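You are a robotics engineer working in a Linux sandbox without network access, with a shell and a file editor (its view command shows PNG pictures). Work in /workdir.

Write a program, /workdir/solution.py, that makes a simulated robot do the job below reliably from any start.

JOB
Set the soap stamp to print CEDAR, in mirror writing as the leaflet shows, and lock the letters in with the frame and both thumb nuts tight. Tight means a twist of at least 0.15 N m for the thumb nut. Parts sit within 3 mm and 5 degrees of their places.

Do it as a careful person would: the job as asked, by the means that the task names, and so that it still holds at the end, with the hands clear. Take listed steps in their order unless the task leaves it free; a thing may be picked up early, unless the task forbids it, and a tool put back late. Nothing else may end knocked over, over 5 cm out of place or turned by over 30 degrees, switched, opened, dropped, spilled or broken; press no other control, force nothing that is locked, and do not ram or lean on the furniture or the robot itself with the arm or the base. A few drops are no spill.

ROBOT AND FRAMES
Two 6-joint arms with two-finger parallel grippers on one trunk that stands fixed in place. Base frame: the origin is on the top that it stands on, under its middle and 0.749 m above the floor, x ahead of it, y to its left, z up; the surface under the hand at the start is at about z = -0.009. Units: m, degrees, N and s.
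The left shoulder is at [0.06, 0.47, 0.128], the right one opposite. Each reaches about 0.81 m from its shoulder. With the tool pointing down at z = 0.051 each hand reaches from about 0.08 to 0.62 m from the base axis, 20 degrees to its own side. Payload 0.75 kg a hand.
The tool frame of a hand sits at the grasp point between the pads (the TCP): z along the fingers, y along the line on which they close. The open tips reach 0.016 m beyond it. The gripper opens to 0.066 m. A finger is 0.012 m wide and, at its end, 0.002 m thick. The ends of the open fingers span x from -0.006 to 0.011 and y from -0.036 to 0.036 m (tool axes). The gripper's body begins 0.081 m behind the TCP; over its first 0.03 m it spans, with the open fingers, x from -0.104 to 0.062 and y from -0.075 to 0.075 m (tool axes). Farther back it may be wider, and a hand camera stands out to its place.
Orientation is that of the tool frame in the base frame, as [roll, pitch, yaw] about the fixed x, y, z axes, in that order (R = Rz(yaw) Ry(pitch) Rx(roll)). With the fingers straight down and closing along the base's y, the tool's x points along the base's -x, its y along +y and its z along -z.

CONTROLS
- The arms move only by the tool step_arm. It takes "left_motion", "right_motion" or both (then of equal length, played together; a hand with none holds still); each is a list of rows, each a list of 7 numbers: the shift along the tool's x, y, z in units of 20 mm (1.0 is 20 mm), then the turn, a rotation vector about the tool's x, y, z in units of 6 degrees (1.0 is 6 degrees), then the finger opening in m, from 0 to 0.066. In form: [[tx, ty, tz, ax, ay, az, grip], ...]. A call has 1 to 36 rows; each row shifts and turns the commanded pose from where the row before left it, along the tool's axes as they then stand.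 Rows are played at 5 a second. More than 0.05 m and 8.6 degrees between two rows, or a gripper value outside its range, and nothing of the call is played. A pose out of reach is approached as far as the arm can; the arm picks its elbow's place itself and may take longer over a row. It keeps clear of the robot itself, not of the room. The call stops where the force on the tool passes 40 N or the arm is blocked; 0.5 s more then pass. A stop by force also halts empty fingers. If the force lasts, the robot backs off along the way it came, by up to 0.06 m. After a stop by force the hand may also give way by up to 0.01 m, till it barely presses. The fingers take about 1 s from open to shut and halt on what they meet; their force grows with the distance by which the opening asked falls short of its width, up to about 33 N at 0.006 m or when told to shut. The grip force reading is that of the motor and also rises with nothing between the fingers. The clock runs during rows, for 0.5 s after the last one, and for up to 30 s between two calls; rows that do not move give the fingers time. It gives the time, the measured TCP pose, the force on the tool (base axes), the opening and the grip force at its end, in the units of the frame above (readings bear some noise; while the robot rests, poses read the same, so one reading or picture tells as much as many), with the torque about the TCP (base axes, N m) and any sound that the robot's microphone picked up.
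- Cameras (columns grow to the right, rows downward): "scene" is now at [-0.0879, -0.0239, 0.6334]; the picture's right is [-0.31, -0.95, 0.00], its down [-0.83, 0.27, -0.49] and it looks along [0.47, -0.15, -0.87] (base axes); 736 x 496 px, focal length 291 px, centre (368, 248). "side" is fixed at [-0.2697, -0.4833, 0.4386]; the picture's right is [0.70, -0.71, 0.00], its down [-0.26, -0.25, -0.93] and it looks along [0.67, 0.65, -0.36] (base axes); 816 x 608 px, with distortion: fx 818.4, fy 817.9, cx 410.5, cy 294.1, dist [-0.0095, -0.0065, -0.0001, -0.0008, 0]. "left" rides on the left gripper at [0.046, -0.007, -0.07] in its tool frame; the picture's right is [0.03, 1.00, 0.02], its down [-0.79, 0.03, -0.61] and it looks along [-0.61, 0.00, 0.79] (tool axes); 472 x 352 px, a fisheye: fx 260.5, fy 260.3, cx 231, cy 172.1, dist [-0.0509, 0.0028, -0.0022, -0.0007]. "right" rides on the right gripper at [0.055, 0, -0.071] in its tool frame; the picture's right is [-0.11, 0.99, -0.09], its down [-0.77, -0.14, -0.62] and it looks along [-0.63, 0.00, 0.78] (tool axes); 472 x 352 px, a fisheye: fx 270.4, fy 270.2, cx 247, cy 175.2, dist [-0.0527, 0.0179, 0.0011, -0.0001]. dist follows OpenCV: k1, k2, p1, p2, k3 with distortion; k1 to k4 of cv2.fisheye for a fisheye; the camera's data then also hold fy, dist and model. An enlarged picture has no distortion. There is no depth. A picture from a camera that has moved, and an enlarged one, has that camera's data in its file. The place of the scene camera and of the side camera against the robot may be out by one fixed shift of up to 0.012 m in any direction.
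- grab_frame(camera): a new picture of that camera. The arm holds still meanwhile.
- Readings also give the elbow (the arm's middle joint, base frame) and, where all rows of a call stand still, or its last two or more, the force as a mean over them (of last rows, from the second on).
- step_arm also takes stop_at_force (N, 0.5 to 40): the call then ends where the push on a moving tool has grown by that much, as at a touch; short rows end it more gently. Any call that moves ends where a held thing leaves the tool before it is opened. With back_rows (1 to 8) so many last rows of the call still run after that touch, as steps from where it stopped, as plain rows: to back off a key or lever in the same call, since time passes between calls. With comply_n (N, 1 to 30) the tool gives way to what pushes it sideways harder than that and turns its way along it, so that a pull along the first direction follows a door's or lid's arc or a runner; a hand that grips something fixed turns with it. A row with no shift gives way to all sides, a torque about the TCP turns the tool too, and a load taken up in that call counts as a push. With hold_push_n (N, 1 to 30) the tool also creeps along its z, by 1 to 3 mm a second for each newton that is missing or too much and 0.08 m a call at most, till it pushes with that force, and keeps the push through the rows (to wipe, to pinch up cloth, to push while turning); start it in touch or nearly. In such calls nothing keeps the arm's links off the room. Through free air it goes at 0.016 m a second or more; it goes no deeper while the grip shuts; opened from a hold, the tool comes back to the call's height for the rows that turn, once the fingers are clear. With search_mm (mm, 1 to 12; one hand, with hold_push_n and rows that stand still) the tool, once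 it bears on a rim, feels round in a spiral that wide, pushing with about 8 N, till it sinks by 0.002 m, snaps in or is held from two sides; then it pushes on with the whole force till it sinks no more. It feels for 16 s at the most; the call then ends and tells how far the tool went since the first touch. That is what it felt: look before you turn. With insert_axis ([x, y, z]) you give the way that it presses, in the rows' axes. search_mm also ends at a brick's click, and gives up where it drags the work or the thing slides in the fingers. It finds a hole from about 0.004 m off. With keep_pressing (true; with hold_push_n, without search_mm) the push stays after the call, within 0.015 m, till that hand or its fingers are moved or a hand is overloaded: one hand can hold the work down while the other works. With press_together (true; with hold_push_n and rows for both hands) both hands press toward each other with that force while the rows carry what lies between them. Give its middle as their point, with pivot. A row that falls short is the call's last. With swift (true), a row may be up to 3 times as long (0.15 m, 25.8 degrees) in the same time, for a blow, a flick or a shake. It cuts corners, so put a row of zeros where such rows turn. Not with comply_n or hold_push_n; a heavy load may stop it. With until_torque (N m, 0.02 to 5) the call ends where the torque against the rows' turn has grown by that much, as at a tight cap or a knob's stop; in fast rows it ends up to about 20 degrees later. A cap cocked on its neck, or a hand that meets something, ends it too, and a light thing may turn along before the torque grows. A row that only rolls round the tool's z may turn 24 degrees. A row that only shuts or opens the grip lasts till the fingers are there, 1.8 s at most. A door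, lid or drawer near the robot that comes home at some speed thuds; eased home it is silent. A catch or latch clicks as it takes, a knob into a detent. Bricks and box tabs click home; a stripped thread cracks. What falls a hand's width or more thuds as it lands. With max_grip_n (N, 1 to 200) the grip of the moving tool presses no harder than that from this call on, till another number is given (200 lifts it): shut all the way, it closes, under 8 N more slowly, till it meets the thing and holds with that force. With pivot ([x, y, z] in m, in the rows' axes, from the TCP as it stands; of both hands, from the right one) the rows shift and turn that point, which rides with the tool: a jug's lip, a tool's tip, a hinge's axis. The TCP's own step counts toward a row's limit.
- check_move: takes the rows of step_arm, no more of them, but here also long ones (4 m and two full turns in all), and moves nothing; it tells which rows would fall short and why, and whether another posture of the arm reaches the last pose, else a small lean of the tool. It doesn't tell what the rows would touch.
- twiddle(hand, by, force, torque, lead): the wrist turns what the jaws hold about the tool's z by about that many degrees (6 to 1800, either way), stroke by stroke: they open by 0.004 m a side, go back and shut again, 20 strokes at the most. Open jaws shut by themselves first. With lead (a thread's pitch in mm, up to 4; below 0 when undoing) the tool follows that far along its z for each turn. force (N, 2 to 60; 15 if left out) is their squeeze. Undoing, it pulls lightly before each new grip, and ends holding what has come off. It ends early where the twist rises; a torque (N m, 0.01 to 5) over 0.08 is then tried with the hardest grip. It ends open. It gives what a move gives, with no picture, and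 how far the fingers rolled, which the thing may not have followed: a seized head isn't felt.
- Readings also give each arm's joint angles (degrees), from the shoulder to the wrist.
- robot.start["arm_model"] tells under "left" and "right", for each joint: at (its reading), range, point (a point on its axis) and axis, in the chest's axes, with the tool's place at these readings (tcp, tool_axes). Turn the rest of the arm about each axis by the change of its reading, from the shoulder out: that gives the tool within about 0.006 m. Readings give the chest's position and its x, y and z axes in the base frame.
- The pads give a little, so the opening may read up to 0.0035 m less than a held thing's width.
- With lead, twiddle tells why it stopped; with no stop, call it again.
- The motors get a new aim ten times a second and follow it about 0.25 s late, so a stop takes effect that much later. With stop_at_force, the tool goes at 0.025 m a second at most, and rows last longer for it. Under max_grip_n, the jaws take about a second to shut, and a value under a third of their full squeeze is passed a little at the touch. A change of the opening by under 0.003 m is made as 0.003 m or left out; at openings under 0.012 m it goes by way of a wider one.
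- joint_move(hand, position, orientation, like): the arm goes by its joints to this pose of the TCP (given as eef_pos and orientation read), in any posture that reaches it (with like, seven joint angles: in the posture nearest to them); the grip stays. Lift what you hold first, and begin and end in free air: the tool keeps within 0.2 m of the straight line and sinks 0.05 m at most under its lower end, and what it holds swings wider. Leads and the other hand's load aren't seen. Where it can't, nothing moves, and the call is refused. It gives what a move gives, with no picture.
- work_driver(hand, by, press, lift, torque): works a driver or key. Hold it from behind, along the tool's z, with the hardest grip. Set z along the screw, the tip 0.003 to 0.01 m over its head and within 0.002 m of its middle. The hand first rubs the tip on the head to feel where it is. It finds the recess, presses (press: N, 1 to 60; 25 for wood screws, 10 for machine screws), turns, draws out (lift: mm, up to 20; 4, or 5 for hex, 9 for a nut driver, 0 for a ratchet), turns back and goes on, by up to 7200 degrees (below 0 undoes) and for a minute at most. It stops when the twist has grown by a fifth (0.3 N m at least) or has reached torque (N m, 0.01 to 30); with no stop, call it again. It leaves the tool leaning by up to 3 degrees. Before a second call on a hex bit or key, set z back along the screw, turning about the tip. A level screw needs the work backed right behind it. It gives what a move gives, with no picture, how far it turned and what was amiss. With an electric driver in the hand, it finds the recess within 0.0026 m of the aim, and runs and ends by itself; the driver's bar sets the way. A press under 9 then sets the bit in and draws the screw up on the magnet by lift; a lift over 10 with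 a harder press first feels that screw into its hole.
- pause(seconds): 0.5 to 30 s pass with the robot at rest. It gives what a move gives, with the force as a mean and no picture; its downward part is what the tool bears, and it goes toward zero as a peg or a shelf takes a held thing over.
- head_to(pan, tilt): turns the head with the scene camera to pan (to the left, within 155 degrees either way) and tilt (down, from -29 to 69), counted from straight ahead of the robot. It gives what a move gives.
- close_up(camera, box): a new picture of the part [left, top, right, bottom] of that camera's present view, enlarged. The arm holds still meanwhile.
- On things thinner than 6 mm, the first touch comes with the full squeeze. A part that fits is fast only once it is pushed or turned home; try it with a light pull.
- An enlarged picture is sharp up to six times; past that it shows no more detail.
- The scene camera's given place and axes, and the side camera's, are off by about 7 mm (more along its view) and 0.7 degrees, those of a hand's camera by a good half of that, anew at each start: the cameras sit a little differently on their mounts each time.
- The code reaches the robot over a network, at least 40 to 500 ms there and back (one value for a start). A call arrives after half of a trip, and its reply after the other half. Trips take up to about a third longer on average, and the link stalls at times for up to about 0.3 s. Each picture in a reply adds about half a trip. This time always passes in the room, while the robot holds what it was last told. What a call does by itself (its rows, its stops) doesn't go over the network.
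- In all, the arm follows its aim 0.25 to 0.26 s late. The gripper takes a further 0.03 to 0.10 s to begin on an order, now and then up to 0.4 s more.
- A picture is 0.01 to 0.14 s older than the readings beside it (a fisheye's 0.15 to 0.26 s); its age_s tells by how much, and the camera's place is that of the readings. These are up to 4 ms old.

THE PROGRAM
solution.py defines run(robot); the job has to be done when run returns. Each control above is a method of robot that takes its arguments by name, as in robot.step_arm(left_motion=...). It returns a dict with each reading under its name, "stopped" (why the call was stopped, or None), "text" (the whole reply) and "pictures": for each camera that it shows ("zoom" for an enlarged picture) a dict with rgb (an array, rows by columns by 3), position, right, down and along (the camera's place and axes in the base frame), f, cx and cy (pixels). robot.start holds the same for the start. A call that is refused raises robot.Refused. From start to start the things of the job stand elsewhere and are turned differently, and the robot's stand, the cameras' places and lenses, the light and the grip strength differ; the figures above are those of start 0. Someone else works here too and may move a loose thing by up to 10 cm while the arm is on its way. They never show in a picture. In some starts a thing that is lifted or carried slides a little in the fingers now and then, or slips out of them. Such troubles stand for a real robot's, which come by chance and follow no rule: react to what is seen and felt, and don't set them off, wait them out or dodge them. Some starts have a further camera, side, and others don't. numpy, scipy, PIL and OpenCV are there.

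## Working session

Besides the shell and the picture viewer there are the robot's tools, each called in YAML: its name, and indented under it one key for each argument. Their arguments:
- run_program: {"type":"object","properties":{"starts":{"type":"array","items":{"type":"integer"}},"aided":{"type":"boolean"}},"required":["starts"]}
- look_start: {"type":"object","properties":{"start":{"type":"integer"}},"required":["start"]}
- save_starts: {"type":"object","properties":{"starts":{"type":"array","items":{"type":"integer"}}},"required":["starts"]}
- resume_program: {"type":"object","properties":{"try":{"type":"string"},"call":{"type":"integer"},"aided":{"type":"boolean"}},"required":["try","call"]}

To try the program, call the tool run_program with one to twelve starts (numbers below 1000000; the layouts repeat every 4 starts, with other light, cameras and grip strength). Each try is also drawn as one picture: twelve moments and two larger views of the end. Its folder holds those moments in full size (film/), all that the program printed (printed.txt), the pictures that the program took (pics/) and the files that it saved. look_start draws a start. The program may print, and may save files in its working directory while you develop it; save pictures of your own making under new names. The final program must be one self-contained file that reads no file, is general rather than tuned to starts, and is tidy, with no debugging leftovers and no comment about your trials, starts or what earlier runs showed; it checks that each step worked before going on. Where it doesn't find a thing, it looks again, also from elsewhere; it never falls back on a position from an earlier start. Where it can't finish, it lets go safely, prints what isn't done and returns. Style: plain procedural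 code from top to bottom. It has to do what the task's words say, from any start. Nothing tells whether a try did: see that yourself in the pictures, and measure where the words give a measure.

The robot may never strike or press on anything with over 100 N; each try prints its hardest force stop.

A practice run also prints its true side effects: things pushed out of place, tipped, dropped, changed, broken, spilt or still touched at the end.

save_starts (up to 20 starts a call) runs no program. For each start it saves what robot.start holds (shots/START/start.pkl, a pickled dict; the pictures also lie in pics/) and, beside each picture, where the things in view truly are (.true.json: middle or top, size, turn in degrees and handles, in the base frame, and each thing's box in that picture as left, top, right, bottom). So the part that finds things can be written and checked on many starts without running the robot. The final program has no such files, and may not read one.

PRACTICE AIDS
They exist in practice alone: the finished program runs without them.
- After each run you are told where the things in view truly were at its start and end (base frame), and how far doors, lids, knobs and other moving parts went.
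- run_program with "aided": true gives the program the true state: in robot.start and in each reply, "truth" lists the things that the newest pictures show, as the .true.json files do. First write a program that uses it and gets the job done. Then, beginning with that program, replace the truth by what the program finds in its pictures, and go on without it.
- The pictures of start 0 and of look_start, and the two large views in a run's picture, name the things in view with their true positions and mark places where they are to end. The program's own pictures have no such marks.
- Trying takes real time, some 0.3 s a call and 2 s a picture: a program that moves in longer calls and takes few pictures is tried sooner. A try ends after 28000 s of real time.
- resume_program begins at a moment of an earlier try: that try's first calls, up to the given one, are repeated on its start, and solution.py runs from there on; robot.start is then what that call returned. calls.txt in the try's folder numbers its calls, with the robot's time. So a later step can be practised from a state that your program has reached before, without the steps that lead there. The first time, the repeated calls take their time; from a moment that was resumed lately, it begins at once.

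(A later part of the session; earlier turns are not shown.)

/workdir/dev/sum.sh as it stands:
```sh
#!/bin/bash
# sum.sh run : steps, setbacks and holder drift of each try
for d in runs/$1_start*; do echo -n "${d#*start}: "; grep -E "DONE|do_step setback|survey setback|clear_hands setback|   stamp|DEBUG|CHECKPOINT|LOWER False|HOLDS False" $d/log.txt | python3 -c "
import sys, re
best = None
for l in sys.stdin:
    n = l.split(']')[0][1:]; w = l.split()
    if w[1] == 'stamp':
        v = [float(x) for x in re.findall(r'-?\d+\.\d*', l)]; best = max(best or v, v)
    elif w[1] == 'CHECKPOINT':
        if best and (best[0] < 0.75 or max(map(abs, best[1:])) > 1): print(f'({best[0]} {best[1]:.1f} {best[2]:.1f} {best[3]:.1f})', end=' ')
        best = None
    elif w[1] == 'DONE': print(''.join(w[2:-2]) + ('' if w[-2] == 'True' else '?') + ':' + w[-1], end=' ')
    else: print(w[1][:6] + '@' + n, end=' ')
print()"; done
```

```bash
cd /workdir && cat src/d_look.py
```

```text
# ---------------------------------------------------------------- looking

def scene_spots(points):
    lens = world["lens"]
    local = carry(inv(world["scene"]), np.array(points, float))
    return local[:, :2] / local[:, 2:] * lens["f"] + [lens["cx"], lens["cy"]]


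def scene_camera(robot, middles, zoom):
    """Enlarged pictures of the scene camera round these pixels."""
    size = np.array(world["lens"]["rgb"].shape[1::-1])
    half, views = np.ceil(size / zoom / 2), []
    for middle in middles:
        middle = np.clip(np.round(middle), half, size - half)
        reply = robot.close_up(camera="scene", box=[int(v) for v in (*(middle - half), *(middle + half))])
        views.append(prepare(reply["pictures"]["zoom"]))
    return {"pose": world["scene"], "views": views, "fingers": []}


def scan(robot, middle, zoom, count):
    """A square of so many by so many overlapping scene pictures round a point."""
    step = 0.78 * np.array(world["lens"]["rgb"].shape[1::-1]) / zoom
    tiles = np.array(list(itertools.product(range(count), repeat=2))) - (count - 1) / 2
    return scene_camera(robot, scene_spots([middle]) + tiles * step, zoom)


def close_ups(robot, names):
    """Fully enlarged scene pictures that together show these parts."""
    room, tiles = np.array(world["lens"]["rgb"].shape[1::-1]) / 5.6 - 8, []
    for name in sorted(names, key=lambda name: parts[name][1, 3]):
        spots = scene_spots(corners_of(name, parts[name]))
        for k, tile in enumerate(tiles):
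            if (np.ptp(np.r_[tile, spots], axis=0) < room).all():
                tiles[k] = np.r_[tile, spots]
                break
        else:
            tiles.append(spots)
    return scene_camera(robot, [(tile.min(0) + tile.max(0)) / 2 for tile in tiles], 5.6)


def flat_spread(name, shift=2.0):
    return np.array([shift, shift, 0, 0, 0, 0 if name in NUTS else 2.5 * shift if name in LETTERS else shift])


def over_holder(place):
    return (abs((inv(parts["holder"]) @ place)[:2, 3]) < sized((HOLDER_X, HOLDER_Y))).all()


def discover(camera, name, floor=0.0):
    """The best place on the board for an upright part, of those that look like it and are not taken."""
    best = (0.0, None)
    for score, place in candidates(camera, name, floor, 8 if name in NUTS else 3):
        taken = any(kind(other) == kind(name) and norm((there - place)[:2, 3]) < sized(11)
                    for other, there in parts.items())
        if not (taken or over_holder(place) or place[0, 3] > world["far edge"]):
            place, confirmed = fit_part(camera, name, place, flat_spread(name, 2.5))
            if confirmed > 0.6 and score > 0.5:
                best = max(best, (score + confirmed, place), key=first)
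    return best


def find_kit(robot, pan, down):
    """Find the upright parts with the scene camera, and that camera's pose over the board."""
    parts.clear()
    world["far edge"] = np.inf
    take_readings(robot.head_to(pan=pan, tilt=down))
    take_readings(robot.pause(seconds=1))
    world["lens"] = robot.grab_frame(camera="scene")["pictures"]["scene"]
    world["scene"] = stated_pose(world["lens"])
    world["eye"] = eye = world["scene"][:3, 3].copy()
    camera, fits = scan(robot, (300, 15 * pan, 0), 2.2, 1), []
    for world["scale"] in (0.88, 0.98, 1.08, 1.18, 1.3):
        for score, place in candidates(camera, "holder", count=1):
            place, confirmed = fit_part(camera, "holder", place, [12, 6, 20, 0, 0, 2], tries=2000)
            ratio = eye[2] / (eye[2] - place[2, 3])
            place[:3, 3] = eye + ratio * (place[:3, 3] - eye)
            fits.append((confirmed + score, world["scale"] * ratio, place))
    if not fits:
        return
    _, world["scale"], parts["holder"] = max(fits, key=first)
    camera = scan(robot, parts["holder"][:3, 3] + (35, 0, 0), 4.6, 2)
    for name in ("frame",) + NUTS + tuple(LETTERS):
        _, place = discover(camera, name, 7.5 * (name == "frame"))
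        if place is not None:
            parts[name] = place
    fit_together(camera, {name: [10, 10, 3 * (name == "frame"), 0, 0, 5] for name in parts}, [0, 0, 40, 2, 2, 0],
                 (6, 6, 5, 4, 3, 3, 2, 2))
    world["scene"] = camera["pose"]
    for name in list(parts):
        if support(camera, visible_edges(camera, name, parts[name])) < 0.65:
            del parts[name]


def hand_camera(robot, arm, half=118):
    """An enlarged picture of what lies at and below the fingertips."""
    lens = arm["lens"]
    top = max(0, int(lens["cy"]) - 172)
    corners = [int(lens["cx"]) - half, top, int(lens["cx"]) + half, min(top + 2 * half, len(lens["rgb"]))]
    view = prepare(robot.close_up(camera=arm["hand"], box=corners)["pictures"]["zoom"])
    return {"pose": tool_now(arm) @ camera_seat(arm), "views": [view],
            "fingers": finger_frames(inv(camera_seat(arm)), arm["gap"])}


def within_reach(arm, position, radius):
    out = position[:2] - arm["points"][0, :2]
    return np.r_[arm["points"][0, :2] + out * min(1, radius / norm(out)), position[2]]


def fly_over(robot, arm, middle, views):
    """Pictures of a point from a few sides, each with the arm's joint readings and finger gap."""
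    arm.update(part="finger", grip=np.eye(4), opening=50.0)
    shots = []
    for (x, y, z), angle in views:
        position = within_reach(arm, middle + (x, y * arm["side"], z), 520)
        move(robot, arm, pointing_down(position, angle * arm["side"]), rest=3)
        shots.append((arm["joints"], arm["gap"], hand_camera(robot, arm, 140)))
    return shots


def calibrate(robot, arm):
    """Learn where a hand's camera sits and how the arm's joint readings are off."""
    shots = fly_over(robot, arm, parts["holder"][:3, 3], KIT_VIEWS)
    gap = np.mean([gap for _, gap, _ in shots])
    edges = np.concatenate([moved_edges(frame, shapes["finger"]["edges"]) for frame in finger_frames(np.eye(4), gap)])
    camera = {"pose": arm["seat"], "views": [shot["views"][0] for _, _, shot in shots]}
    tip, spread = np.array([PAD_X, 0, TIP]), np.array([4, 4, 4, 0.25, 0.25, 0.25])
    camera["pose"] = inv(search(camera, edges, tip, spread, 3000)) @ camera["pose"]
    arm["seat"] = camera["pose"] = inv(align(camera, edges, tip, spread)) @ camera["pose"]
    if support(camera, edges) < 0.6:
        raise Setback(f"the {arm['hand']} camera does not show its fingers clearly")
    good = 0
    for arm["joints"], _, camera in shots:
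        camera.update(pose=tool_now(arm) @ camera_seat(arm), fingers=finger_frames(inv(camera_seat(arm)), gap))
        spread = np.array([3, 3, 3, 0.7, 0.7, 0.7] if good else [8, 8, 8, 3, 3, 3])
        if fit_camera(camera, parts, tool_now(arm)[:3, 3], spread, 2000 if good else 10000) > 0.65:
            learn(arm, camera["pose"])
            good += 1
    if good < 3:
        raise Setback(f"the {arm['hand']} camera does not show the kit where the scene camera does")


def settle_scale():
    """Give the map the true size that the arms' travel has shown."""
    ratio = 1 / (1 + world["errors"][6] / 100)
    shift = world["eye"] * (ratio - 1)
    for frame in [*parts.values(), world["scene"]]:
        frame[:3, 3] = frame[:3, 3] * ratio - shift * (1, 1, 0)
    world["scale"] *= ratio
    world["errors"][2] += shift[2]
    world["errors"][6] = 0
    world["doubt"] -= np.outer(world["doubt"][6], world["doubt"][6]) / world["doubt"][6, 6]


def get_ready(robot, attempt):
    forget_calibration(robot)
    find_kit(robot, (0, 12, -12)[attempt % 3], (58, 52)[attempt % 2])
    if "holder" not in parts or "frame" not in parts or len({*LETTERS, *NUTS} - {*parts}) > min(attempt, 5):
        parts.clear()
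        raise Setback("too little of the kit is found")
    for arm in arms.values():
        calibrate(robot, arm)
        park(robot, arm)
    settle_scale()
    world["first places"] = {name: place.copy() for name, place in parts.items()}
    world["far edge"] = max(place[0, 3] for place in parts.values()) + 110  # the leaflet stands beyond


def on_holder(name):
    return inv(parts["holder"]) @ parts[name]


def resting():
    return [name for name in parts if all(arm["held"] != name for arm in arms.values())]


def stamp():
    """The holder and the parts that rest on it."""
    return [name for name in resting() if over_holder(parts[name])]


def see_held(camera, arm):
    """Measure how the held part sits in the fingers; tells whether it is seen there and has not swung round."""
    name, grip, tool, pad = arm["held"], arm["grip"], tool_now(arm), np.array([PAD_X, 0, TIP - 2])
    best = (0.65, None)
    for shift, turn, tries, swings in ((1.5, 2.5, 600, [0]), (4, 6, 4000, [0]), (3, 5, 2000, range(-45, 46, 15))):
        for swing in swings if best[0] < 0.77 else ():
            guess = tool @ about(pad, swing * np.eye(6)[4]) @ grip
            fit = fit_part(camera, name, guess, np.repeat([shift, turn], 3), carry(tool, pad), tries)
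            best = max(best, fit[::-1], key=first)
    if best[1] is None:
        return False
    parts[name], arm["grip"] = best[1], inv(tool) @ best[1]
    return norm(difference(arm["grip"], grip)[3:]) < 12


def look(robot, arm, names, least=0.6):
    """Take a picture with a hand's camera, and from it the hand's pose against these parts."""
    camera = hand_camera(robot, arm)
    if arm["held"] and not see_held(camera, arm):
        raise Setback(f"{arm['held']} does not sit right in the fingers")
    tip, fits = carry(tool_now(arm), np.array([PAD_X, 0, TIP])), []
    for shift, tries in ((1.5, 800), (4.5, 4000)):
        trial = dict(camera)
        fits.append((fit_camera(trial, names, tip, np.array([shift, shift, 1.5, 0.1, 0.1, 0.4 * shift]), tries), trial))
        if fits[-1][0] > 0.8:
            break
    confirmed, fitted = max(fits, key=first)
    if confirmed < least:
        raise Setback(f"{names[0]} is not where it was")
    arm["trim"] = fitted["pose"] @ inv(camera["pose"]) @ arm["trim"]
    return fitted


def refit(camera, name, shift):
    """Follow a part that may have slid by about so much."""
    place, confirmed = fit_part(camera, name, parts[name], flat_spread(name, shift))
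    if confirmed > 0.6:
        parts[name] = place


def inspect(robot, arm):
    """Measure the hand and the parts on the holder against the holder itself."""
    camera = look(robot, arm, stamp(), 0.45)
    rough = camera["pose"]
    fit_together(camera, {name: flat_spread(name, 0.3) for name in stamp()[1:]} | {"holder": np.zeros(6)},
                 [0.5, 0.5, 0.5, 0.1, 0.1, 0.3], (4, 4, 3, 2, 2))
    arm["trim"] = camera["pose"] @ inv(rough) @ arm["trim"]
    for name in stamp()[1:]:
        refit(camera, name, 0.8)


def sight(robot, arm, name):
    """Measure a loose part from close by."""
    camera, doubt = hand_camera(robot, arm), 2 if tilt(parts[name]) > 3 else 0.2
    for spread, tries in (([1.5, 1.5, 1.2, doubt, doubt, 2], 800), ([5, 5, 6, 4, 4, 6], 6000)):
        spread[5] *= name not in NUTS or doubt > 1
        place, confirmed = fit_part(camera, name, parts[name], spread, tries=tries)
        if confirmed > 0.7:
            parts[name] = place
            return
    lose(name, "is not where it was")


# ---------------------------------------------------------------- seeking what has moved or fallen

def views_from_above(robot, arm, middle, views):
    cameras = [camera for _, _, camera in fly_over(robot, arm, middle, views)]
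    park(robot, arm)
    for camera in cameras:
        trial = dict(camera)
        if fit_camera(trial, resting(), middle, np.array([2, 2, 1.5, 0.1, 0.1, 0.5]), 800) > 0.6:
            camera["pose"] = trial["pose"]
    return cameras


def free_arms():
    return [arm for arm in arms.values() if not arm["held"]]


def wider_views(robot):
    """Ever wider pictures of the table, then those of the hands from above."""
    middle = world["first places"]["holder"][:3, 3]
    for zoom, count in ((4.6, 2), (4.2, 3)):
        yield scan(robot, middle + (35, 0, 0), zoom, count)
    for arm in free_arms():
        yield from views_from_above(robot, arm, middle, KIT_VIEWS)


def fit_stamp(camera, guess, shift):
    """How well the pictures show the holder and all that is on it near a guessed place, and that place."""
    old = parts["holder"]
    trial = dict(camera, pose=old @ inv(guess) @ camera["pose"])
    confirmed = fit_camera(trial, stamp(), old[:3, 3], flat_spread("holder", shift), 1000)
    return confirmed, camera["pose"] @ inv(trial["pose"]) @ old


def follow_stamp(robot, camera):
    """Move the holder on the map, with all that is on it, to where it is seen."""
    old = parts["holder"]
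    best = max((fit_stamp(camera, old, shift) for shift in (1.5, 4)), key=first)
    for k, wider in enumerate(wider_views(robot) if best[0] < 0.7 else ()):
        guesses = [place @ spin(angle) for _, place in candidates(wider, "holder") for angle in (0, 180)]
        guesses += [laid_flat(place @ inv(on_holder(letter)), 0) for letter in stamp() if letter in WORD
                    for _, place in candidates(wider, letter, float(sized(POCKET_FLOOR)), 1)]
        for guess in guesses:
            if guess[:3, 0] @ old[:3, 0] > 0 and guess[0, 3] < world["far edge"]:
                best = max(best, fit_stamp(wider, guess, 3), key=first)
        if best[0] > (0.45 if k else 0.7):
            break
    if best[0] < 0.45:
        raise Setback("the holder is not found")
    parts.update({name: best[1] @ on_holder(name) for name in stamp()})


def missing():
    return sorted({*STEPS, *world["first places"]} - {*parts})


def find_upright(camera, name):
    floors = [0.0, world["first places"][name][2, 3]] if name == "frame" else [0.0]
    merit, place = max((discover(camera, name, floor) for floor in floors), key=first)
    if merit > 1.4:
        parts[name] = place


def fit_from_sides(cameras, name, place):
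    """How well these cameras' pictures confirm a part near this pose, and the pose that they give."""
    for tries in (300, 0):
        supports = []
        for camera in cameras:
            place, confirmed = fit_part(camera, name, place, np.repeat([1, 3] if tries else [0.3, 0.5], 3),
                                        corners_of(name, place).mean(0), tries)
            supports.append(confirmed)
    return np.mean(supports), place


def identify_stray(cameras, name, middle):
    """Put on the map a missing part of this one's kind that lies near a point, any way up."""
    fits = []
    for cover, place in outline_fits(cameras, name, middle):
        if name not in LETTERS and place[2, 2] < 0:
            place = place @ about(sized(shapes[name]["corners"].mean(0)), np.array([0, 0, 0, 180, 0, 0]))
        confirmed, place = fit_from_sides(cameras[1:], name, place)
        fits.append((confirmed + cover / 2, place))
    place = max(fits, key=first)[1]
    confirmed, place, name = max([(*fit_from_sides(cameras[1:], other, place @ spin(angle)), other)
                                  for other in missing() if kind(other) == kind(name) for angle in (0, 180)], key=first)
    if confirmed > 0.6:
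        parts[name] = place if tilt(place) > 3 else laid_flat(place, place[2, 3])
    return confirmed > 0.6


def find_stray(robot, camera, name):
    """Look closely at fresh patches of a part's colour."""
    patches = [place[:3, 3] for _, place in colour_patches(camera, name) if 100 < place[0, 3] < world["far edge"]]
    for middle in patches[:2]:
        arm = min(free_arms(), key=lambda arm: norm(middle - arm["points"][0]))
        cameras = [scan(robot, middle, 5.6, 1)] + views_from_above(robot, arm, middle, PART_VIEWS)
        if identify_stray(cameras, name, middle):
            return


def seek(robot):
    """Search for the missing parts, first upright on the board, then lying anyhow."""
    for camera in wider_views(robot) if missing() else ():
        for name in missing():
            find_upright(camera, name)
        for name in missing():
            find_stray(robot, camera, name)
        if not missing():
            return


def survey(robot, fixed):
    """Check with the scene camera that each part that can move is where it was, and seek those that are not."""
    for name in resting():
        if tilt(parts[name]) > 5:
            del parts[name]
    camera, old = close_ups(robot, resting()), parts["holder"]
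    follow_stamp(robot, camera)
    if norm(difference(parts["holder"], old)) > 3:
        camera = close_ups(robot, resting())
    unsure = [name for name in resting()[1:] if name not in fixed]
    seek(robot)
    sought = missing()
    for name in unsure:
        place, confirmed = fit_part(camera, name, parts[name], flat_spread(name, 1.5))
        if confirmed < 0.65 and len(visible_edges(camera, name, parts[name])) > 25:
            del parts[name]
        elif name not in stamp() or norm(difference(place, parts[name])[:2]) > 2:
            parts[name] = place
    if missing() != sought:
        seek(robot)
    for name in missing():
        if name in STEPS:
            raise Setback(f"{name} is not found")
        del world["first places"][name]
```

```bash
cd /workdir && cat src/e_plan.py
```

```text
# ---------------------------------------------------------------- choosing a hand and a hold
# A hold is a dict with a part, its grip (its pose in the tool's frame) and its width between the pads.

def hand_points(gap):
    """Points on the fingers and, with a margin, on the gripper's body and the camera, in the tool's frame."""
    points = [(x, side * y, TIP - back) for side in (1, -1) for back in (0, 5, 10, 16, 24, 33, 43)
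              for x in np.linspace(-1.5 - 0.36 * back, 8.3 + 0.2 * back, 4)
              for y in gap / 2 + np.linspace(0.1 * back, 1.5 + 0.45 * back, 3)]
    points += itertools.product(np.linspace(-104, 62, 12), np.linspace(-75, 75, 11), [-77])
    points += itertools.product((45, 75), (-25, -8, 8, 25), [-66])
    return np.array(points)


def distance(points, name, place):
    """How far these points stay from a part; below zero inside it."""
    local = carry(inv(scaled(place)), points)
    return sized(min((local @ solid[:, :3].T + solid[:, 3]).max(1).min() for solid in shapes[name]["solids"]))


def clearance(points, besides):
    return min(distance(points, name, parts[name]) for name in resting() if name != besides)


def at_carry_height(name, place):
    return up(sized(POCKET_FLOOR + LETTER_TOP) + 10 - lowest(name, place)) @ place


def effort(arm, hold, place):
    """How awkward it is to hold a part so at this place; infinite where it cannot be done."""
    name, tool = hold["part"], place @ inv(hold["grip"])
    lean = 180 - tilt(tool)
    if lean > LEAN + 1:
        return np.inf
    points = carry(tool, hand_points(hold["width"] + 9))
    if points[:, 2].min() < min(0, lowest(name, place)) - 0.3:
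        return np.inf
    high = joints_for(arm, at_carry_height(name, place) @ inv(hold["grip"]))
    if high is None or high[2] < 31 or abs(high[5]) > (113 if name in NUTS else 167) or joints_for(arm, tool) is None:
        return np.inf
    room = min(clearance(points, name), world["far edge"] + 30 - points[:, 0].max())
    return (max(0, 70 - high[2]) / 20 + max(0, 6 - room) ** 2 / 8 + 2 * max(0, -room) + lean / 10
            + abs(high[5]) / 300 - 0.3 * tool[0, 0])


def easiest(arm, hold, places):
    return min([(effort(arm, hold, place), place) for place in places], key=first)


def likenesses(name, place):
    """The poses in which a part is as good as in this one."""
    return [place @ spin(a) for a in range(0, 360, {"block": 360, "frame": 180, "nut": 20}[kind(name)])]


def usual_hold(name, lean=0, flip=0):
    """The hold from above with which a part is put in its place."""
    half, height = {"block": (BLOCK_Y, sized(BLOCK_TOP) - 9.5), "nut": (NUT_R, sized(NUT_TOP) - 7.5),
                    "frame": (FRAME_Y, max(-1, 1.5 - max(0, parts[name][2, 3])))}[kind(name)]
    grip = pose((1 if name in NUTS else PAD_X, 0, TIP), (0, lean, 0)) @ inv(pointing_down((0, 0, height), flip))
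    return {"part": name, "grip": grip, "width": 2 * sized(half)}


def other_holds(name):
    """Holds from all sides, each with a cost for being shallow."""
    holds = []
    for (turn, point, half, depths), flip, angle in itertools.product(HOLDS[kind(name)], (0, 180), range(5, 360, 10)):
        for rank, depth in enumerate(depths):
            grip = pose((PAD_X, 0, TIP - depth), (0, angle, 0)) @ spin(flip) @ pose(turn=turn) @ pose(-sized(point))
            if distance(hand_points(2 * sized(half)), name, grip) > -1:
                holds.append((1.5 * rank, {"part": name, "grip": grip, "width": 2 * sized(half)}))
    return holds


def free_spots(name, near):
    """Poses on the board with room for this part and the fingers; near tells how handy a point is."""
    places = world["first places"]
    if name == "frame":
        return likenesses(name, places[name])
    points = np.concatenate([corners_of(each, places[each])[:, :2] for each in places])
    outline = ConvexHull(points).equations
    spots = box(*map(np.arange, points.min(0), points.max(0), (10, 10)), (0,))[0]
    off_sticks = (abs(carry(inv(places["frame"]), spots)[:, :2]) > sized((FRAME_X + 20, FRAME_Y + 35))).any(1)
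    spots = spots[off_sticks & ((spots + (0, 0, 1)) @ outline.T < 0).all(1)]
    rated = [(-near(spot) - 20 * max(0, sized(NUT_R) + 22 - clearance(spot + [[0, 0, 6]], name)), pose(spot))
             for spot in spots]
    return [spot @ spin(angle) for _, spot in best_apart(rated, 4, 35) for angle in range(0, 360, 30)]


def overreach(arm, hold, point):
    """Roughly how far a point lies beyond the arm's easy reach with this hold."""
    return norm(point[:2] - arm["points"][0, :2]) - 520 - 200 * min(0.4, norm(hold["grip"][2, :2]))


def stance(hold):
    """The cost and pose of the best way to leave a held part at the origin: so near to upright that it drops
    upright, or else on a side."""
    name, options = hold["part"], []
    rests, slack = [(0, (0, 0, 0)), (0, (180, 0, 0))], 55
    if name in LETTERS:
        rests[1:] = [(8, (0, 90, 0)), (8, (0, -90, 0)), (9, (100, 0, 0)), (9, (-100, 0, 0))]
        slack = 20 + 12 * abs(hold["grip"][1, 0])
    for cost, turn in rests:
        tool = pose(turn=turn) @ inv(hold["grip"])
        excess, axis = max(0, 180 - tilt(tool) - LEAN), np.cross(tool[:3, 2], (0, 0, -1))
        place = pose(turn=excess * axis / (norm(axis) + 1e-9)) @ pose(turn=turn)
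        options.append((cost + excess / 8 + max(0, excess - slack), up(-lowest(name, place)) @ place))
    return min(options, key=first)


def spot_aside(arm, hold):
    """The cost and pose of the handiest free spot for a held part; on its side, it must be easy to stand up."""
    name, (cost, lie) = hold["part"], stance(hold)
    spots = free_spots(name, lambda at: norm(at - parts["holder"][:3, 3]) / 2 + max(0, 90 + overreach(arm, hold, at)))
    options = sorted([(cost + effort(arm, hold, spot @ lie), spot @ lie) for spot in spots], key=first)
    if name in LETTERS and tilt(lie) > 45:
        raising = [each for shallow, each in other_holds(name) if not shallow and stance(each)[0] < 5]
        options = [(cost + min(20, *[effort(arm, each, spot) for each in raising]), spot) for cost, spot in options]
    return min(options, key=first)


def ways_aside(name):
    """Ways to bring a part to a free spot, upright if that can be done in one go."""
    takes = []
    for arm, (cost, hold) in itertools.product(arms.values(), [(-1, usual_hold(name))] + other_holds(name)):
        taking, start = easiest(arm, hold, likenesses(name, parts[name]))
        takes.append((cost + taking + 1.5 * random.random(), arm, hold, start))
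    ways = []
    for taking, arm, hold, start in sorted(takes, key=lambda take: take[0] + stance(take[2])[0])[:6]:
        leaving, spot = spot_aside(arm, hold)
        ways.append((taking + leaving, arm, hold, start, spot))
    return ways


def ways_to(name, goals):
    """Ways to bring a part to one of these goals, or to a free spot from which a second hold does; none where
    it is hemmed in."""
    legs = []
    for arm, flip, lean in itertools.product(arms.values(), (0, 180)[:1 + (name in LETTERS)], (0, 12, -12, 24, -24)):
        hold = usual_hold(name, lean, flip)
        (taking, start), (leaving, goal) = easiest(arm, hold, likenesses(name, parts[name])), easiest(arm, hold, goals)
        legs.append((taking, leaving + (np.inf if name in NUTS and lean else abs(lean) / 15), arm, hold, start, goal))
    ways = [(taking + leaving, *way) for taking, leaving, *way in legs if taking < 7]
    _, leaving, taker, last_hold, _, _ = min(legs, key=lambda leg: leg[1])
    for taking, _, giver, hold, start, _ in sorted(legs, key=first):
        if taking < 7 and taking + leaving + 5 < min(map(first, ways)):
            spots = free_spots(name, lambda at: max(overreach(giver, hold, at), overreach(taker, last_hold, at)))
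            ways += [(taking + leaving + 2 + effort(giver, hold, spot)
                      + easiest(taker, last_hold, likenesses(name, spot)[::3])[0], giver, hold, start, spot)
                     for spot in spots]
    return [way for way in ways if way[0] < np.inf]


def plan_move(name, goals):
    """The arm, hold, start and end of the easiest next move of a part towards these goals, or else aside."""
    cost, *way = min(goals and ways_to(name, goals) or ways_aside(name), key=first)
    if cost == np.inf:
        lose(name, "is out of both hands' reach")
    return way


def plan_in_place(name, places):
    """The arm, hold and pose with which a part is best worked on where it is."""
    holds = [usual_hold(name, lean, flip) for lean in (0, 12, -12) for flip in (0, 180)][:1 if name in NUTS else 6]
    cost, place, arm, hold = min([(*easiest(arm, hold, places), arm, hold)
                                  for arm in arms.values() for hold in holds], key=first)
    if cost == np.inf:
        raise Setback(f"{name} is out of both hands' reach")
    return arm, hold, place
```

```bash
cd /workdir && cat src/f_job.py
```

```text
# ---------------------------------------------------------------- taking and leaving parts

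def travel(robot, arm, place):
    arm["trim"] = np.eye(4)
    move(robot, arm, max(place, at_carry_height(arm["part"], place), key=lambda each: each[2, 3]), rest=2)


def rise(robot, arm):
    """Go straight up till the hand and its load clear all parts."""
    start = grip_now(arm)
    needed = at_carry_height(arm["part"], start)[2, 3] - start[2, 3]
    for lift in (12, 30, needed):
        if not 6 < lift <= needed:
            continue
        if joints_for(arm, up(lift) @ start @ inv(arm["grip"])) is None:
            heave(robot, arm, start[2, 3] + lift - grip_now(arm)[2, 3])
        else:
            move(robot, arm, up(lift) @ start, pace=8.0 if lift <= 30 else 15.0)


def reach_round(robot, arm, hold):
    """Bring the open fingers along their length to both sides of a part."""
    def short_by(length):
        return parts[name] @ inv(grip) @ up(-length) @ grip

    name, grip, width = hold["part"], hold["grip"], hold["width"]
    arm.update(hold, opening=min(66, width + 14))
    over = TIP - corners_of(name, grip)[:, 2].min() + 8
    travel(robot, arm, short_by(over + 20))
    for length in (over, 3):
        if is_seated(name):
            inspect(robot, arm)
        else:
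            sight(robot, arm, name)
        room = clearance(carry(parts[name] @ inv(grip), hand_points(width)), name)
        arm["opening"] = min(66, width + np.clip(room, 9, 14))
        move(robot, arm, short_by(length), pace=8.0)
        settle(robot, arm, short_by(length), [3, 3, 6, 2, 2, 2], run_up=False, tries=3)


def close_on(robot, arm):
    name = arm["part"]
    if settle(robot, arm, parts[name], [0.6 if name in NUTS else 1.0, 1.0, 1.4, 0.8, 0.8, 1.0], tries=10) > 3:
        raise Setback(f"the fingers do not get round {name}")
    set_fingers(robot, arm, 0, max_grip_n=18 if name in NUTS else 25)
    if not -5 < arm["gap"] - arm["width"] < 2:
        lose(name, "did not come between the fingers as it should")
    arm["held"] = name


def let_go(robot, arm, height):
    """Leave the held part to rest at this height, and rise from it."""
    parts[arm["part"]], arm["held"] = laid_flat(grip_now(arm), height), None
    set_fingers(robot, arm, arm["gap"] + 10)
    rise(robot, arm)


def put_down(robot, arm, spot):
    """Leave the held part on a free spot; the next survey finds how it has come to rest."""
    travel(robot, arm, spot)
    planned = arm["grip"]
    see_held(hand_camera(robot, arm), arm)
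    if 180 - tilt(spot @ inv(arm["grip"])) > LEAN + 2:
        floor, spot = lowest(arm["part"], spot), spot @ inv(planned) @ arm["grip"]
        spot = up(floor - lowest(arm["part"], spot)) @ spot
    move(robot, arm, up(9) @ spot, pace=8.0)
    settle(robot, arm, up(9) @ spot, [4, 4, 4, 1.5, 1.5, 3], run_up=False, tries=3)
    sink(robot, arm, spot[2, 3] - 1.5)
    let_go(robot, arm, 0)
    del parts[arm["part"]]


def withdraw(robot, arm):
    if not arm["parked"] and "part" in arm:
        if not arm["held"] and arm["opening"] == 0:
            set_fingers(robot, arm, arm["gap"] + 10)
        rise(robot, arm)
        here = tool_now(arm)[:3, 3]
        joints = joints_for(arm, pose(within_reach(arm, here + (0, 0, 50), 480) - here) @ tool_now(arm))
        turn_joints(robot, arm, -8 * np.eye(6)[1] if joints is None else joints - arm["joints"])
    park(robot, arm)
    check_held(arm)


# ---------------------------------------------------------------- the steps of the leaflet

def seat(x, z, y=0.0):
    return parts["holder"] @ pose(sized((x, y, z)))


def slot(letter):
    return (2 - WORD.index(letter)) * LETTER_PITCH


def goals_of(name):
    if name in LETTERS:
        return [seat(slot(name), POCKET_FLOOR) if name in WORD else world["first places"][name]]
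    if name == "frame":
        return likenesses(name, seat(0, FRAME_SEAT))
    own, other = (on_holder(nut)[0, 3] * (1 + 100 * is_seated(nut)) for nut in sorted(NUTS, key=name.__ne__))
    stud = parts["holder"] @ spin(180 * (own < other)) @ pose(sized((STUD_X, 0, STUD_TOP)))
    return [stud @ spin(side + turn / 2) for side, turn in zip((0, 180), STROKES)]


def is_seated(name, slack=2.3):
    """Whether a part is at its place, within so many mm; for a nut, anywhere on a stud."""
    if name not in resting():
        return False
    if name in NUTS:
        return norm(abs(on_holder(name)[:2, 3]) - sized((STUD_X, 0))) < 0.7 * slack and tilt(parts[name]) < 2 * slack
    misses = [difference(parts[name], goal) for goal in goals_of(name)]
    return any(norm(miss[:3]) < slack and norm(miss[3:]) < 1.75 * slack for miss in misses)


def row_extent(letters):
    """The lowest and highest x and y of these blocks' bodies on the holder, in kit units."""
    body = sized(box((-BLOCK_X, BLOCK_X), (-BLOCK_Y, BLOCK_Y), (0,))[0])
    corners = np.concatenate([carry(on_holder(letter), body) for letter in letters])[:, :2] / sized(1)
    return np.array([corners.min(0), corners.max(0)])


def locked():
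    """The parts that can no longer leave their places."""
    names = [*WORD] if is_seated("frame") else []
    return [*WORD, "frame", *world["tight"]] if "frame" in parts and any(map(is_seated, NUTS)) else names


def is_done(name):
    """Whether a part needs no more work; till the frame is on, a letter also has to be in line with its window."""
    if name in locked() or name in NUTS:
        return name in locked()
    if name in WORD:
        return is_seated(name) and (abs(row_extent(name)) < (WINDOW_X - 0.2, WINDOW_Y - 0.4)).all()
    return is_seated(name) if name == "frame" else name not in world["first places"] or is_seated(name, 10)


def is_knocked(name):
    """Whether a spare block has been tipped over or spun round."""
    miss = difference(parts[name], world["first places"][name])
    return tilt(parts[name]) > 20 or norm(miss[:3]) < 30 and norm(miss[3:]) > 25


def next_to_neighbour(letter):
    """The x on the holder at which a block touches the one before it, in kit units."""
    before = WORD[:WORD.index(letter)]
    return on_holder(before[-1])[0, 3] / sized(1) - 2 * BLOCK_X if before else slot(letter)


def enter_pocket(robot, arm, letter):
    """Lower a block into the mouth of the pocket, clear of its neighbour."""
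    travel(robot, arm, seat(slot(letter) - 7, 0))
    look(robot, arm, stamp())
    x = next_to_neighbour(letter)
    entry = max(x - 3, (x + BLOCK_X - POCKET_X) / 2)
    for apart, z in ((7, POCKET_FLOOR + LETTER_TOP + 3), (7, HOLDER_TOP + 14), (5, HOLDER_TOP + 6)):
        move(robot, arm, seat(x - apart, z), pace=8.0)
        settle(robot, arm, seat(x - apart, z), [1.5, 1.5, 2.5, 1, 1, 1], tries=6)
    for _ in range(4):
        look(robot, arm, stamp())
        settle(robot, arm, seat(entry, HOLDER_TOP - 1), [max(0.4, 0.35 * sized(x - entry)), 0.6, 2, 1, 1, 0.6], 5)
        if sink(robot, arm, sized(HOLDER_TOP - 3)) < 2.3:
            return
        heave(robot, arm, 5)
    raise Setback(f"{letter} does not enter the pocket")


def set_letter(robot, arm, letter):
    """Bring a block that hangs in the pocket up to its neighbour, and leave it on the pocket's floor."""
    x = np.clip(next_to_neighbour(letter), slot(letter), slot(letter) + 0.8)
    look(robot, arm, stamp())
    settle(robot, arm, seat(x, POCKET_FLOOR), [0.5, 0.35, 2, 1, 1, 0.5], 4, run_up=False)
    if sink(robot, arm, sized(POCKET_FLOOR)) > 5:
        raise Setback(f"{letter} does not go down in the pocket")
    let_go(robot, arm, sized(POCKET_FLOOR))
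    inspect(robot, arm)


def lower_frame(robot, arm, goal, slack, run_up):
    """Aim the frame from just above a pose and lower it past it; where it catches, lift it and tell so."""
    settle(robot, arm, goal, slack, 3.5, run_up, tries=10)
    sink(robot, arm, goal[2, 3] - 3.5)
    see_held(hand_camera(robot, arm), arm)
    window = carry(grip_now(arm), sized(box((-WINDOW_X, WINDOW_X), (-WINDOW_Y, WINDOW_Y), (0,))[0]))
    if window[:, 2].max() < goal[2, 3] - 1.2:
        return True
    heave(robot, arm, goal[2, 3] + 4 - grip_now(arm)[2, 3])
    return False


def set_frame(robot, arm, goal):
    """Lower the frame's window over the row of letters, then its holes over the studs."""
    turned, tops = inv(seat(0, FRAME_SEAT)) @ goal, POCKET_FLOOR + BLOCK_TOP
    travel(robot, arm, goal)
    look(robot, arm, stamp())
    move(robot, arm, seat(0, tops + 6) @ turned, pace=8.0)
    for attempt in range(5):
        camera = look(robot, arm, stamp(), 0.45)
        for letter in WORD * (attempt > 0):
            refit(camera, letter, 0.5)
        low, high = row_extent(WORD)
        (x, y), room = (low + high) / 2, sized((WINDOW_X, WINDOW_Y) - (high - low) / 2)
        if lower_frame(robot, arm, seat(x, tops, y) @ turned, [*np.clip(0.4 * room, 0.3, 0.6), 1.5, 2, 0.8, 0.3], True):
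            break
    else:
        raise Setback("the frame catches on the letters")
    if not any(lower_frame(robot, arm, seat(0, STUD_TOP - 1.5) @ turned, [0.6, 0.6, 2, 2, 0.8, 0.4], False)
               for _ in range(4)):
        raise Setback("the frame catches on the studs")
    settle(robot, arm, up(3.5) @ goal, [1, 1, 1.5, 2.5, 1.2, 1], run_up=False, tries=4)
    let_go(robot, arm, goal[2, 3])
    inspect(robot, arm)


def roll(robot, arm, angle):
    """Turn the hand clockwise about its own axis; tells the twist that the wrist then bears."""
    way = np.sign(arm["axes"][5] @ arm["tool"][:3, 2])
    return play(robot, arm, [arm["aim"] + np.eye(6)[5] * way * angle], rest=2)[arm["hand"] + "_torque"][2]


def stroke_from(goal):
    """How far the hand may turn a nut from this pose."""
    return 2 * (heading(inv(parts["holder"]) @ goal) % 180)


def holds_fast(robot, arm):
    """Pull lightly at the held nut; where it stays on its stud, let go of it and tell so."""
    look(robot, arm, ["holder", "frame"], 0.5)
    start, aim, droop = grip_now(arm), arm["aim"], arm["droop"]
    for _ in range(3):
        if grip_now(arm)[2, 3] < start[2, 3] + 4.5:
            heave(robot, arm, start[2, 3] + 6 - grip_now(arm)[2, 3])
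    arm["droop"] = droop
    look(robot, arm, ["holder", "frame"], 0.5)
    if grip_now(arm)[2, 3] > start[2, 3] + 2.5:
        return False
    play(robot, arm, [(aim + arm["aim"]) / 2])
    parts[arm["part"]], arm["held"] = laid_flat(start, start[2, 3]), None
    set_fingers(robot, arm, arm["width"] + 10)
    return True


def start_nut(robot, arm, goal):
    """Set the held nut on its stud and give it its first turn, till it has taken the thread."""
    travel(robot, arm, goal)
    inspect(robot, arm)
    for attempt in range(7):
        move(robot, arm, up(8) @ goal, pace=8.0)
        look(robot, arm, ["holder", "frame"])
        aim = goal @ spin(144 * attempt) @ pose((0.6 * (attempt > 1), 0, 0)) @ spin(-144 * attempt)
        try:
            settle(robot, arm, aim, [0.5, 0.5, 1.6, 1, 1, 3], 5, tries=10)
            sink(robot, arm, goal[2, 3] - 0.5)
            roll(robot, arm, stroke_from(goal) / max(1, norm(arm["grip"][:2, 3]) / 2))
            if holds_fast(robot, arm):
                return
        except Setback:
            arm["held"] = None  # it may hang on the thread, and must not be carried off with the stamp
            raise
    raise Setback(f"{arm['part']} does not take the thread")


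def nut_gap(robot, arm, nut, goal):
    """Measure how high a nut stands above the frame."""
    camera = look(robot, arm, ["holder", "frame"], 0.45)
    for height, tries in ((1, 500), (4, 3000)):
        place, confirmed = fit_part(camera, nut, laid_flat(goal, parts[nut][2, 3]), [0.4, 0.4, height, 0, 0, 0],
                                    tries=tries)
        if confirmed > 0.6 and norm((place - goal)[:2, 3]) < 1.5:
            parts[nut] = place
            return place[2, 3] - sized(FRAME_SEAT + FRAME_TOP)
    lose(nut, "is not seen on its stud")


def tighten(robot, arm, force):
    """Turn the nut on with a firm grip; tells whether it stood the twist that counts as tight."""
    opening = arm["opening"]
    set_fingers(robot, arm, 0, max_grip_n=force)
    twists = [roll(robot, arm, angle) for angle in (6, 3, 3)]
    while len(twists) < 9 and np.mean(twists[-3:]) < TIGHT:
        twists.append(roll(robot, arm, 3))
    set_fingers(robot, arm, opening)
    return np.mean(twists[-3:]) >= TIGHT


def screw_nut(robot, arm, hold, goal):
    """Run a nut down in short strokes with a light grip, then tighten it."""
    nut = hold["part"]
    arm.update(hold, opening=hold["width"] + 10)
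    wide, rows = arm["opening"] / 1000, round(stroke_from(goal) / 18)
    stroke = [[0] * 7] + [[0] * 5 + [3, 0]] * rows + [[0] * 6 + [wide]] + [[0] * 5 + [-3, wide]] * rows
    gaps, force, proofs, anchor = [], 18, 0, inv(arm["trim"]) @ goal
    while len(gaps) < 6 or gaps[-1] < max(2, gaps[-6] - 0.7) and force < 32:
        gaps.append(nut_gap(robot, arm, nut, goal))
        crept = (inv(goal) @ arm["trim"] @ anchor)[1, 3]  # the holder creeps after fingers that close off centre
        aim = parts[nut] @ pose((0, np.clip(0.4 * crept, -0.7, 0.7), 0))
        if settle(robot, arm, aim, [0.9, 0.8, 1.5, 1.2, 1.2, 2], run_up=False, tries=8) > 2.5:
            raise Setback(f"the fingers do not get round {nut}")
        if proofs or len(gaps) > 2 and gaps[-3] - 0.5 < gaps[-1] < 2:
            force += 1
            if tighten(robot, arm, min(force, 25)):
                proofs += 1
                if proofs == 2:
                    world["tight"].append(nut)
                    return
                continue
            move(robot, arm, parts[nut])
        take_readings(robot.step_arm(**{arm["hand"] + "_motion": stroke * (12 // rows)}, max_grip_n=8))
    raise Setback(f"{nut} does not come tight")


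def finish_in_place(robot, name):
    """Go on with a nut that is on its stud, or straighten a block that is in the pocket."""
    if name in NUTS:
        arm, hold, parts[name] = plan_in_place(name, [laid_flat(goal, parts[name][2, 3]) for goal in goals_of(name)])
        goal = parts[name]
        reach_round(robot, arm, hold)
        screw_nut(robot, arm, hold, goal)
    else:
        arm, hold, _ = plan_in_place(name, [parts[name]])
        reach_round(robot, arm, hold)
        close_on(robot, arm)
        heave(robot, arm, 3)
        set_letter(robot, arm, name)


def bring(robot, name, goals):
    """Take a part to its place, or as far on its way as one hold allows; with no goals, to a free spot."""
    arm, hold, parts[name], end = plan_move(name, goals)
    final = name in STEPS and any(end is goal for goal in goals)
    if final and name == "frame":
        arm.update(hold, opening=60)
        travel(robot, arm, end)
        inspect(robot, arm)
        if name not in stamp() and not all(map(is_done, WORD)):
            return
    reach_round(robot, arm, hold)
    on_stud = name in NUTS and is_seated(name, 8)
    close_on(robot, arm)
    if on_stud and holds_fast(robot, arm):
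        return
    rise(robot, arm)
    if not final:
        put_down(robot, arm, end)
    elif name in WORD:
        enter_pocket(robot, arm, name)
        set_letter(robot, arm, name)
    elif name == "frame":
        set_frame(robot, arm, end)
    else:
        start_nut(robot, arm, end)
        screw_nut(robot, arm, hold, end)


def do_step(robot, name):
    """Work on one part, once the later parts that are in its way have been taken off the holder."""
    near = name in WORD and is_seated(name, 6)
    later = [*WORD[WORD.index(name) + 1:], "frame"] if name in WORD else []
    in_way = [each for each in later if each in stamp() and not (near and is_seated(each, 6))]
    if in_way:
        bring(robot, max(in_way[::-1], key=lambda each: not is_seated(each, 6)), [])
    elif near or name in NUTS and is_seated(name):
        finish_in_place(robot, name)
    else:
        bring(robot, name, [] if name in LETTERS and tilt(parts[name]) > 5 else goals_of(name))


def clear_hands(robot):
    """Park both arms, after laying aside what they hold."""
    for arm in sorted(arms.values(), key=lambda arm: arm["parked"]):
        withdraw(robot, arm)
        if arm["held"]:
            try:
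                survey(robot, locked())
            finally:
                put_down(robot, arm, spot_aside(arm, arm)[1])
                withdraw(robot, arm)


def run(robot):
    build_shapes()
    set_up_arms(robot)
    world["tight"], steps, setbacks = [], list(STEPS), 0
    for attempt in range(50):
        try:
            clear_hands(robot)
            if "first places" not in world:
                get_ready(robot, attempt)
            survey(robot, locked())
            steps = [name for name in parts if name not in steps and is_knocked(name)] + steps
            if all(map(is_done, steps)):
                print("The stamp is set to CEDAR, with the frame on and both nuts tight.")
                return
            do_step(robot, next(name for name in steps if not is_done(name)))
            setbacks = 0
        except (Setback, robot.Refused) as trouble:
            print("Setback:", trouble)
            setbacks += 1
            if setbacks == 8:
                break
    try:
        clear_hands(robot)
    except (Setback, robot.Refused) as trouble:
        print("Setback:", trouble)
    print("Not done:", ", ".join(name for name in steps if not is_done(name)) or "the last check")
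```

```bash
cd /workdir && dev/sum.sh 025 | cut -c1-220 | head -80
```

```text
42: do_ste@42 C:33 E:33 D:27 do_ste@171 A?:22 A:31 R:32 frame:31 nut1:103 nut2:99 
43: do_ste@56 C:35 E:30 D:31 A:32 do_ste@243 R?:21 R:31 frame:42 nut1:101 nut2:112 
44: C:34 E:31 D:39 A:44 R:28 frame:35 nut1:101 nut2:83 
45: C:34 E:27 D:41 A:34 R:46 frame:30 nut1:131 nut2:111 (0.85 0.6 1.1 -0.7) 
46: do_ste@42 C:44 E:29 do_ste@147 D?:18 D:33 C?:20 C:18 A:27 D:17 (0.81 -1.9 -0.0 0.0) C:18 do_ste@372 R:32 (0.94 2.5 0.0 0.0) do_ste@445 frame:30 nut1:117 nut2:102 
47: C:30 E:29 D:36 do_ste@143 A:37 do_ste@204 R:31 LOWER@275 LOWER@291 frame:61 nut1:102 nut2:92 
48: C:32 E:36 D:37 A:34 R:46 frame:43 nut1:109 nut2:98 
49: do_ste@32 do_ste@50 C?:26 C:29 E:33 D:35 A:33 R:34 frame:28 nut1:96 nut2:89 
50: C:34 E:33 D:29 A:27 R:32 frame:30 nut1:100 nut2:119 
51: C:33 do_ste@73 E:35 D:29 A:34 R:27 frame:38 nut1:128 nut2:110 
52: C:33 E:34 D:37 A:35 R:32 frame:33 nut1:102 nut2:92 
53: C:31 E:31 D:31 A:36 R:31 frame:27 nut1:92 nut2:94 
```

```bash
cd /workdir && cat runs/025_start46/printed.txt | head -40; cat runs/025_start43/printed.txt | head; ls runs/025_start46 | head -20; cat dev/build.sh; cat dev/lg.sh
```

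```text
Setback: C slipped out of the fingers
Setback: D slipped out of the fingers
Setback: holder is not where it was
Setback: frame slipped out of the fingers
The stamp is set to CEDAR, with the frame on and both nuts tight.
calls 726 real 1350 cpu 108
Setback: C does not sit right in the fingers
Setback: R slipped out of the fingers
The stamp is set to CEDAR, with the frame on and both nuts tight.
calls 601 real 1242 cpu 87
calls.txt
film
film.png
joints.pkl
log.txt
pics
printed.txt
solution.py
state_103.pkl
state_137.pkl
state_165.pkl
state_192.pkl
state_230.pkl
state_255.pkl
state_278.pkl
state_31.pkl
state_310.pkl
state_332.pkl
state_355.pkl
state_379.pkl
#!/bin/bash
cd /workdir; cat src/*.py "$@" > solution.py
#!/bin/bash
# lg.sh run from to [exclude]
awk -F'[][]' -v a=$2 -v b=$3 '$2>=a && $2<=b' runs/$1/log.txt | grep -v -E "turn_joints setback|move setback|settle setback${4:+|$4}" | sed "s/droop.*//; s/the commanded pose is now the measured one//g; s/\['stopped.*//; s/  */ /g" | cut -c1-190
```

```bash
cd /workdir && sed -n 85,140p src/b_vis.py; df -h /workdir | tail -1; du -sh runs
```

```text
    """For eight directions, how clearly an edge runs that way near each pixel."""
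    if blur not in view["maps"]:
        smooth = cv2.GaussianBlur(view["image"], (0, 0), 0.8)
        dx, dy = cv2.Sobel(smooth, -1, 1, 0) / 8, cv2.Sobel(smooth, -1, 0, 1) / 8
        xx, yy, xy = (dx * dx).sum(2), (dy * dy).sum(2), (dx * dy).sum(2)
        total = xx + yy + (1.5 + 2 * view["grain"]) ** 2
        maps = []
        for a in np.arange(8) * np.pi / 4:
            match = ((xx - yy) * np.cos(a) + 2 * xy * np.sin(a)) / total
            maps.append(cv2.GaussianBlur(np.maximum(match, 0.3 * match).astype(np.float32), (0, 0), blur))
        view["maps"][blur] = np.pad(np.array(maps)[:, 1:-1, 1:-1], ((0, 0), (1, 1), (1, 1)))
    return view["maps"][blur]


def search(camera, edges, pivot, spread, tries=1500):
    """The motion of these edges that best lays them on the pictures, by a narrowing random search."""
    edges = edges[random.permutation(len(edges))[:300]]
    to_camera, spread = inv(camera["pose"]), np.array(spread, float)
    best = np.zeros((1, 6))
    for width, blur in ((1, 3.5), (0.4, 3.5), (0.25, 3.5), (0.15, 1.5), (0.08, 1.5), (0.04, 1.5)):
        trial = np.r_[best, best[random.integers(len(best), size=tries)]
                      + random.normal(size=(tries, 6)) * width * (spread > 0)]
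        turns = to_camera[:3, :3] @ Rotation.from_rotvec(trial[:, 3:] * spread[3:], degrees=True).as_matrix()
        shifts = carry(to_camera, pivot + trial[:, :3] * spread[:3])
        score = -0.001 * len(edges) * (trial ** 2).sum(1)
        for view in camera["views"]:
            spots, across = normals(view, to_camera, edges)
            keep = inside(view, spots)
            way = np.round(np.arctan2(across[keep, 1], across[keep, 0]) * 8 / np.pi).astype(int) % 8
            spots = pixels(view, (edges[keep, :3] - pivot) @ turns.transpose(0, 2, 1) + shifts[:, None])
            spots = np.clip(spots + 0.5, 0, view["size"] - 1).astype(int)
            score += edge_maps(view, blur)[way, spots[..., 1], spots[..., 0]].sum(1)
        best = trial[np.argsort(-score)[:int(6 + 40 * width)]]
    return about(pivot, best[0] * spread)


def measure(camera, edges, reach):
    """For edge points: where they are, how a shift moves them across the edge in the picture, how many
    pixels off the picture's edge lies, and how clear that edge is."""
    to_camera, rows = inv(camera["pose"]), [np.zeros((0, 8))]
    for view in camera["views"]:
        spots, across = normals(view, to_camera, edges)
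        keep = inside(view, spots)
        if not keep.any():
            continue
        spots, across, points = spots[keep], across[keep], edges[keep, :3]
        steps = np.arange(-reach - 1, reach + 1.1, 0.5)
        grid = (spots[:, None, None] + across[:, None, None] * steps[:, None, None]
                + (across[:, ::-1] * [-1, 1])[:, None, None] * np.arange(-2, 3)[:, None])
        strip = cv2.remap(view["image"], grid.reshape(len(spots), -1, 2).astype(np.float32), None,
                          cv2.INTER_CUBIC, borderMode=cv2.BORDER_REPLICATE).reshape(len(spots), -1, 5, 3)
        slope = norm((strip[:, 2:] - strip[:, :-2]).mean(2), axis=2)
        askew = norm(strip[:, 1:-1, 4] - strip[:, 1:-1, 0], axis=2) / 4
        clear = np.clip((slope - 1.5 * askew) / view["grain"] / 2 - 0.5, 0, 1)
        peak = (slope[:, 1:-1] >= slope[:, 2:]) & (slope[:, 1:-1] > slope[:, :-2])
        merit = peak * (clear * slope ** 0.4)[:, 1:-1] * np.exp(-(steps[2:-2] / reach) ** 2)
/dev/vda        252G  6.5G   75G   8% /
5.0G	runs
```

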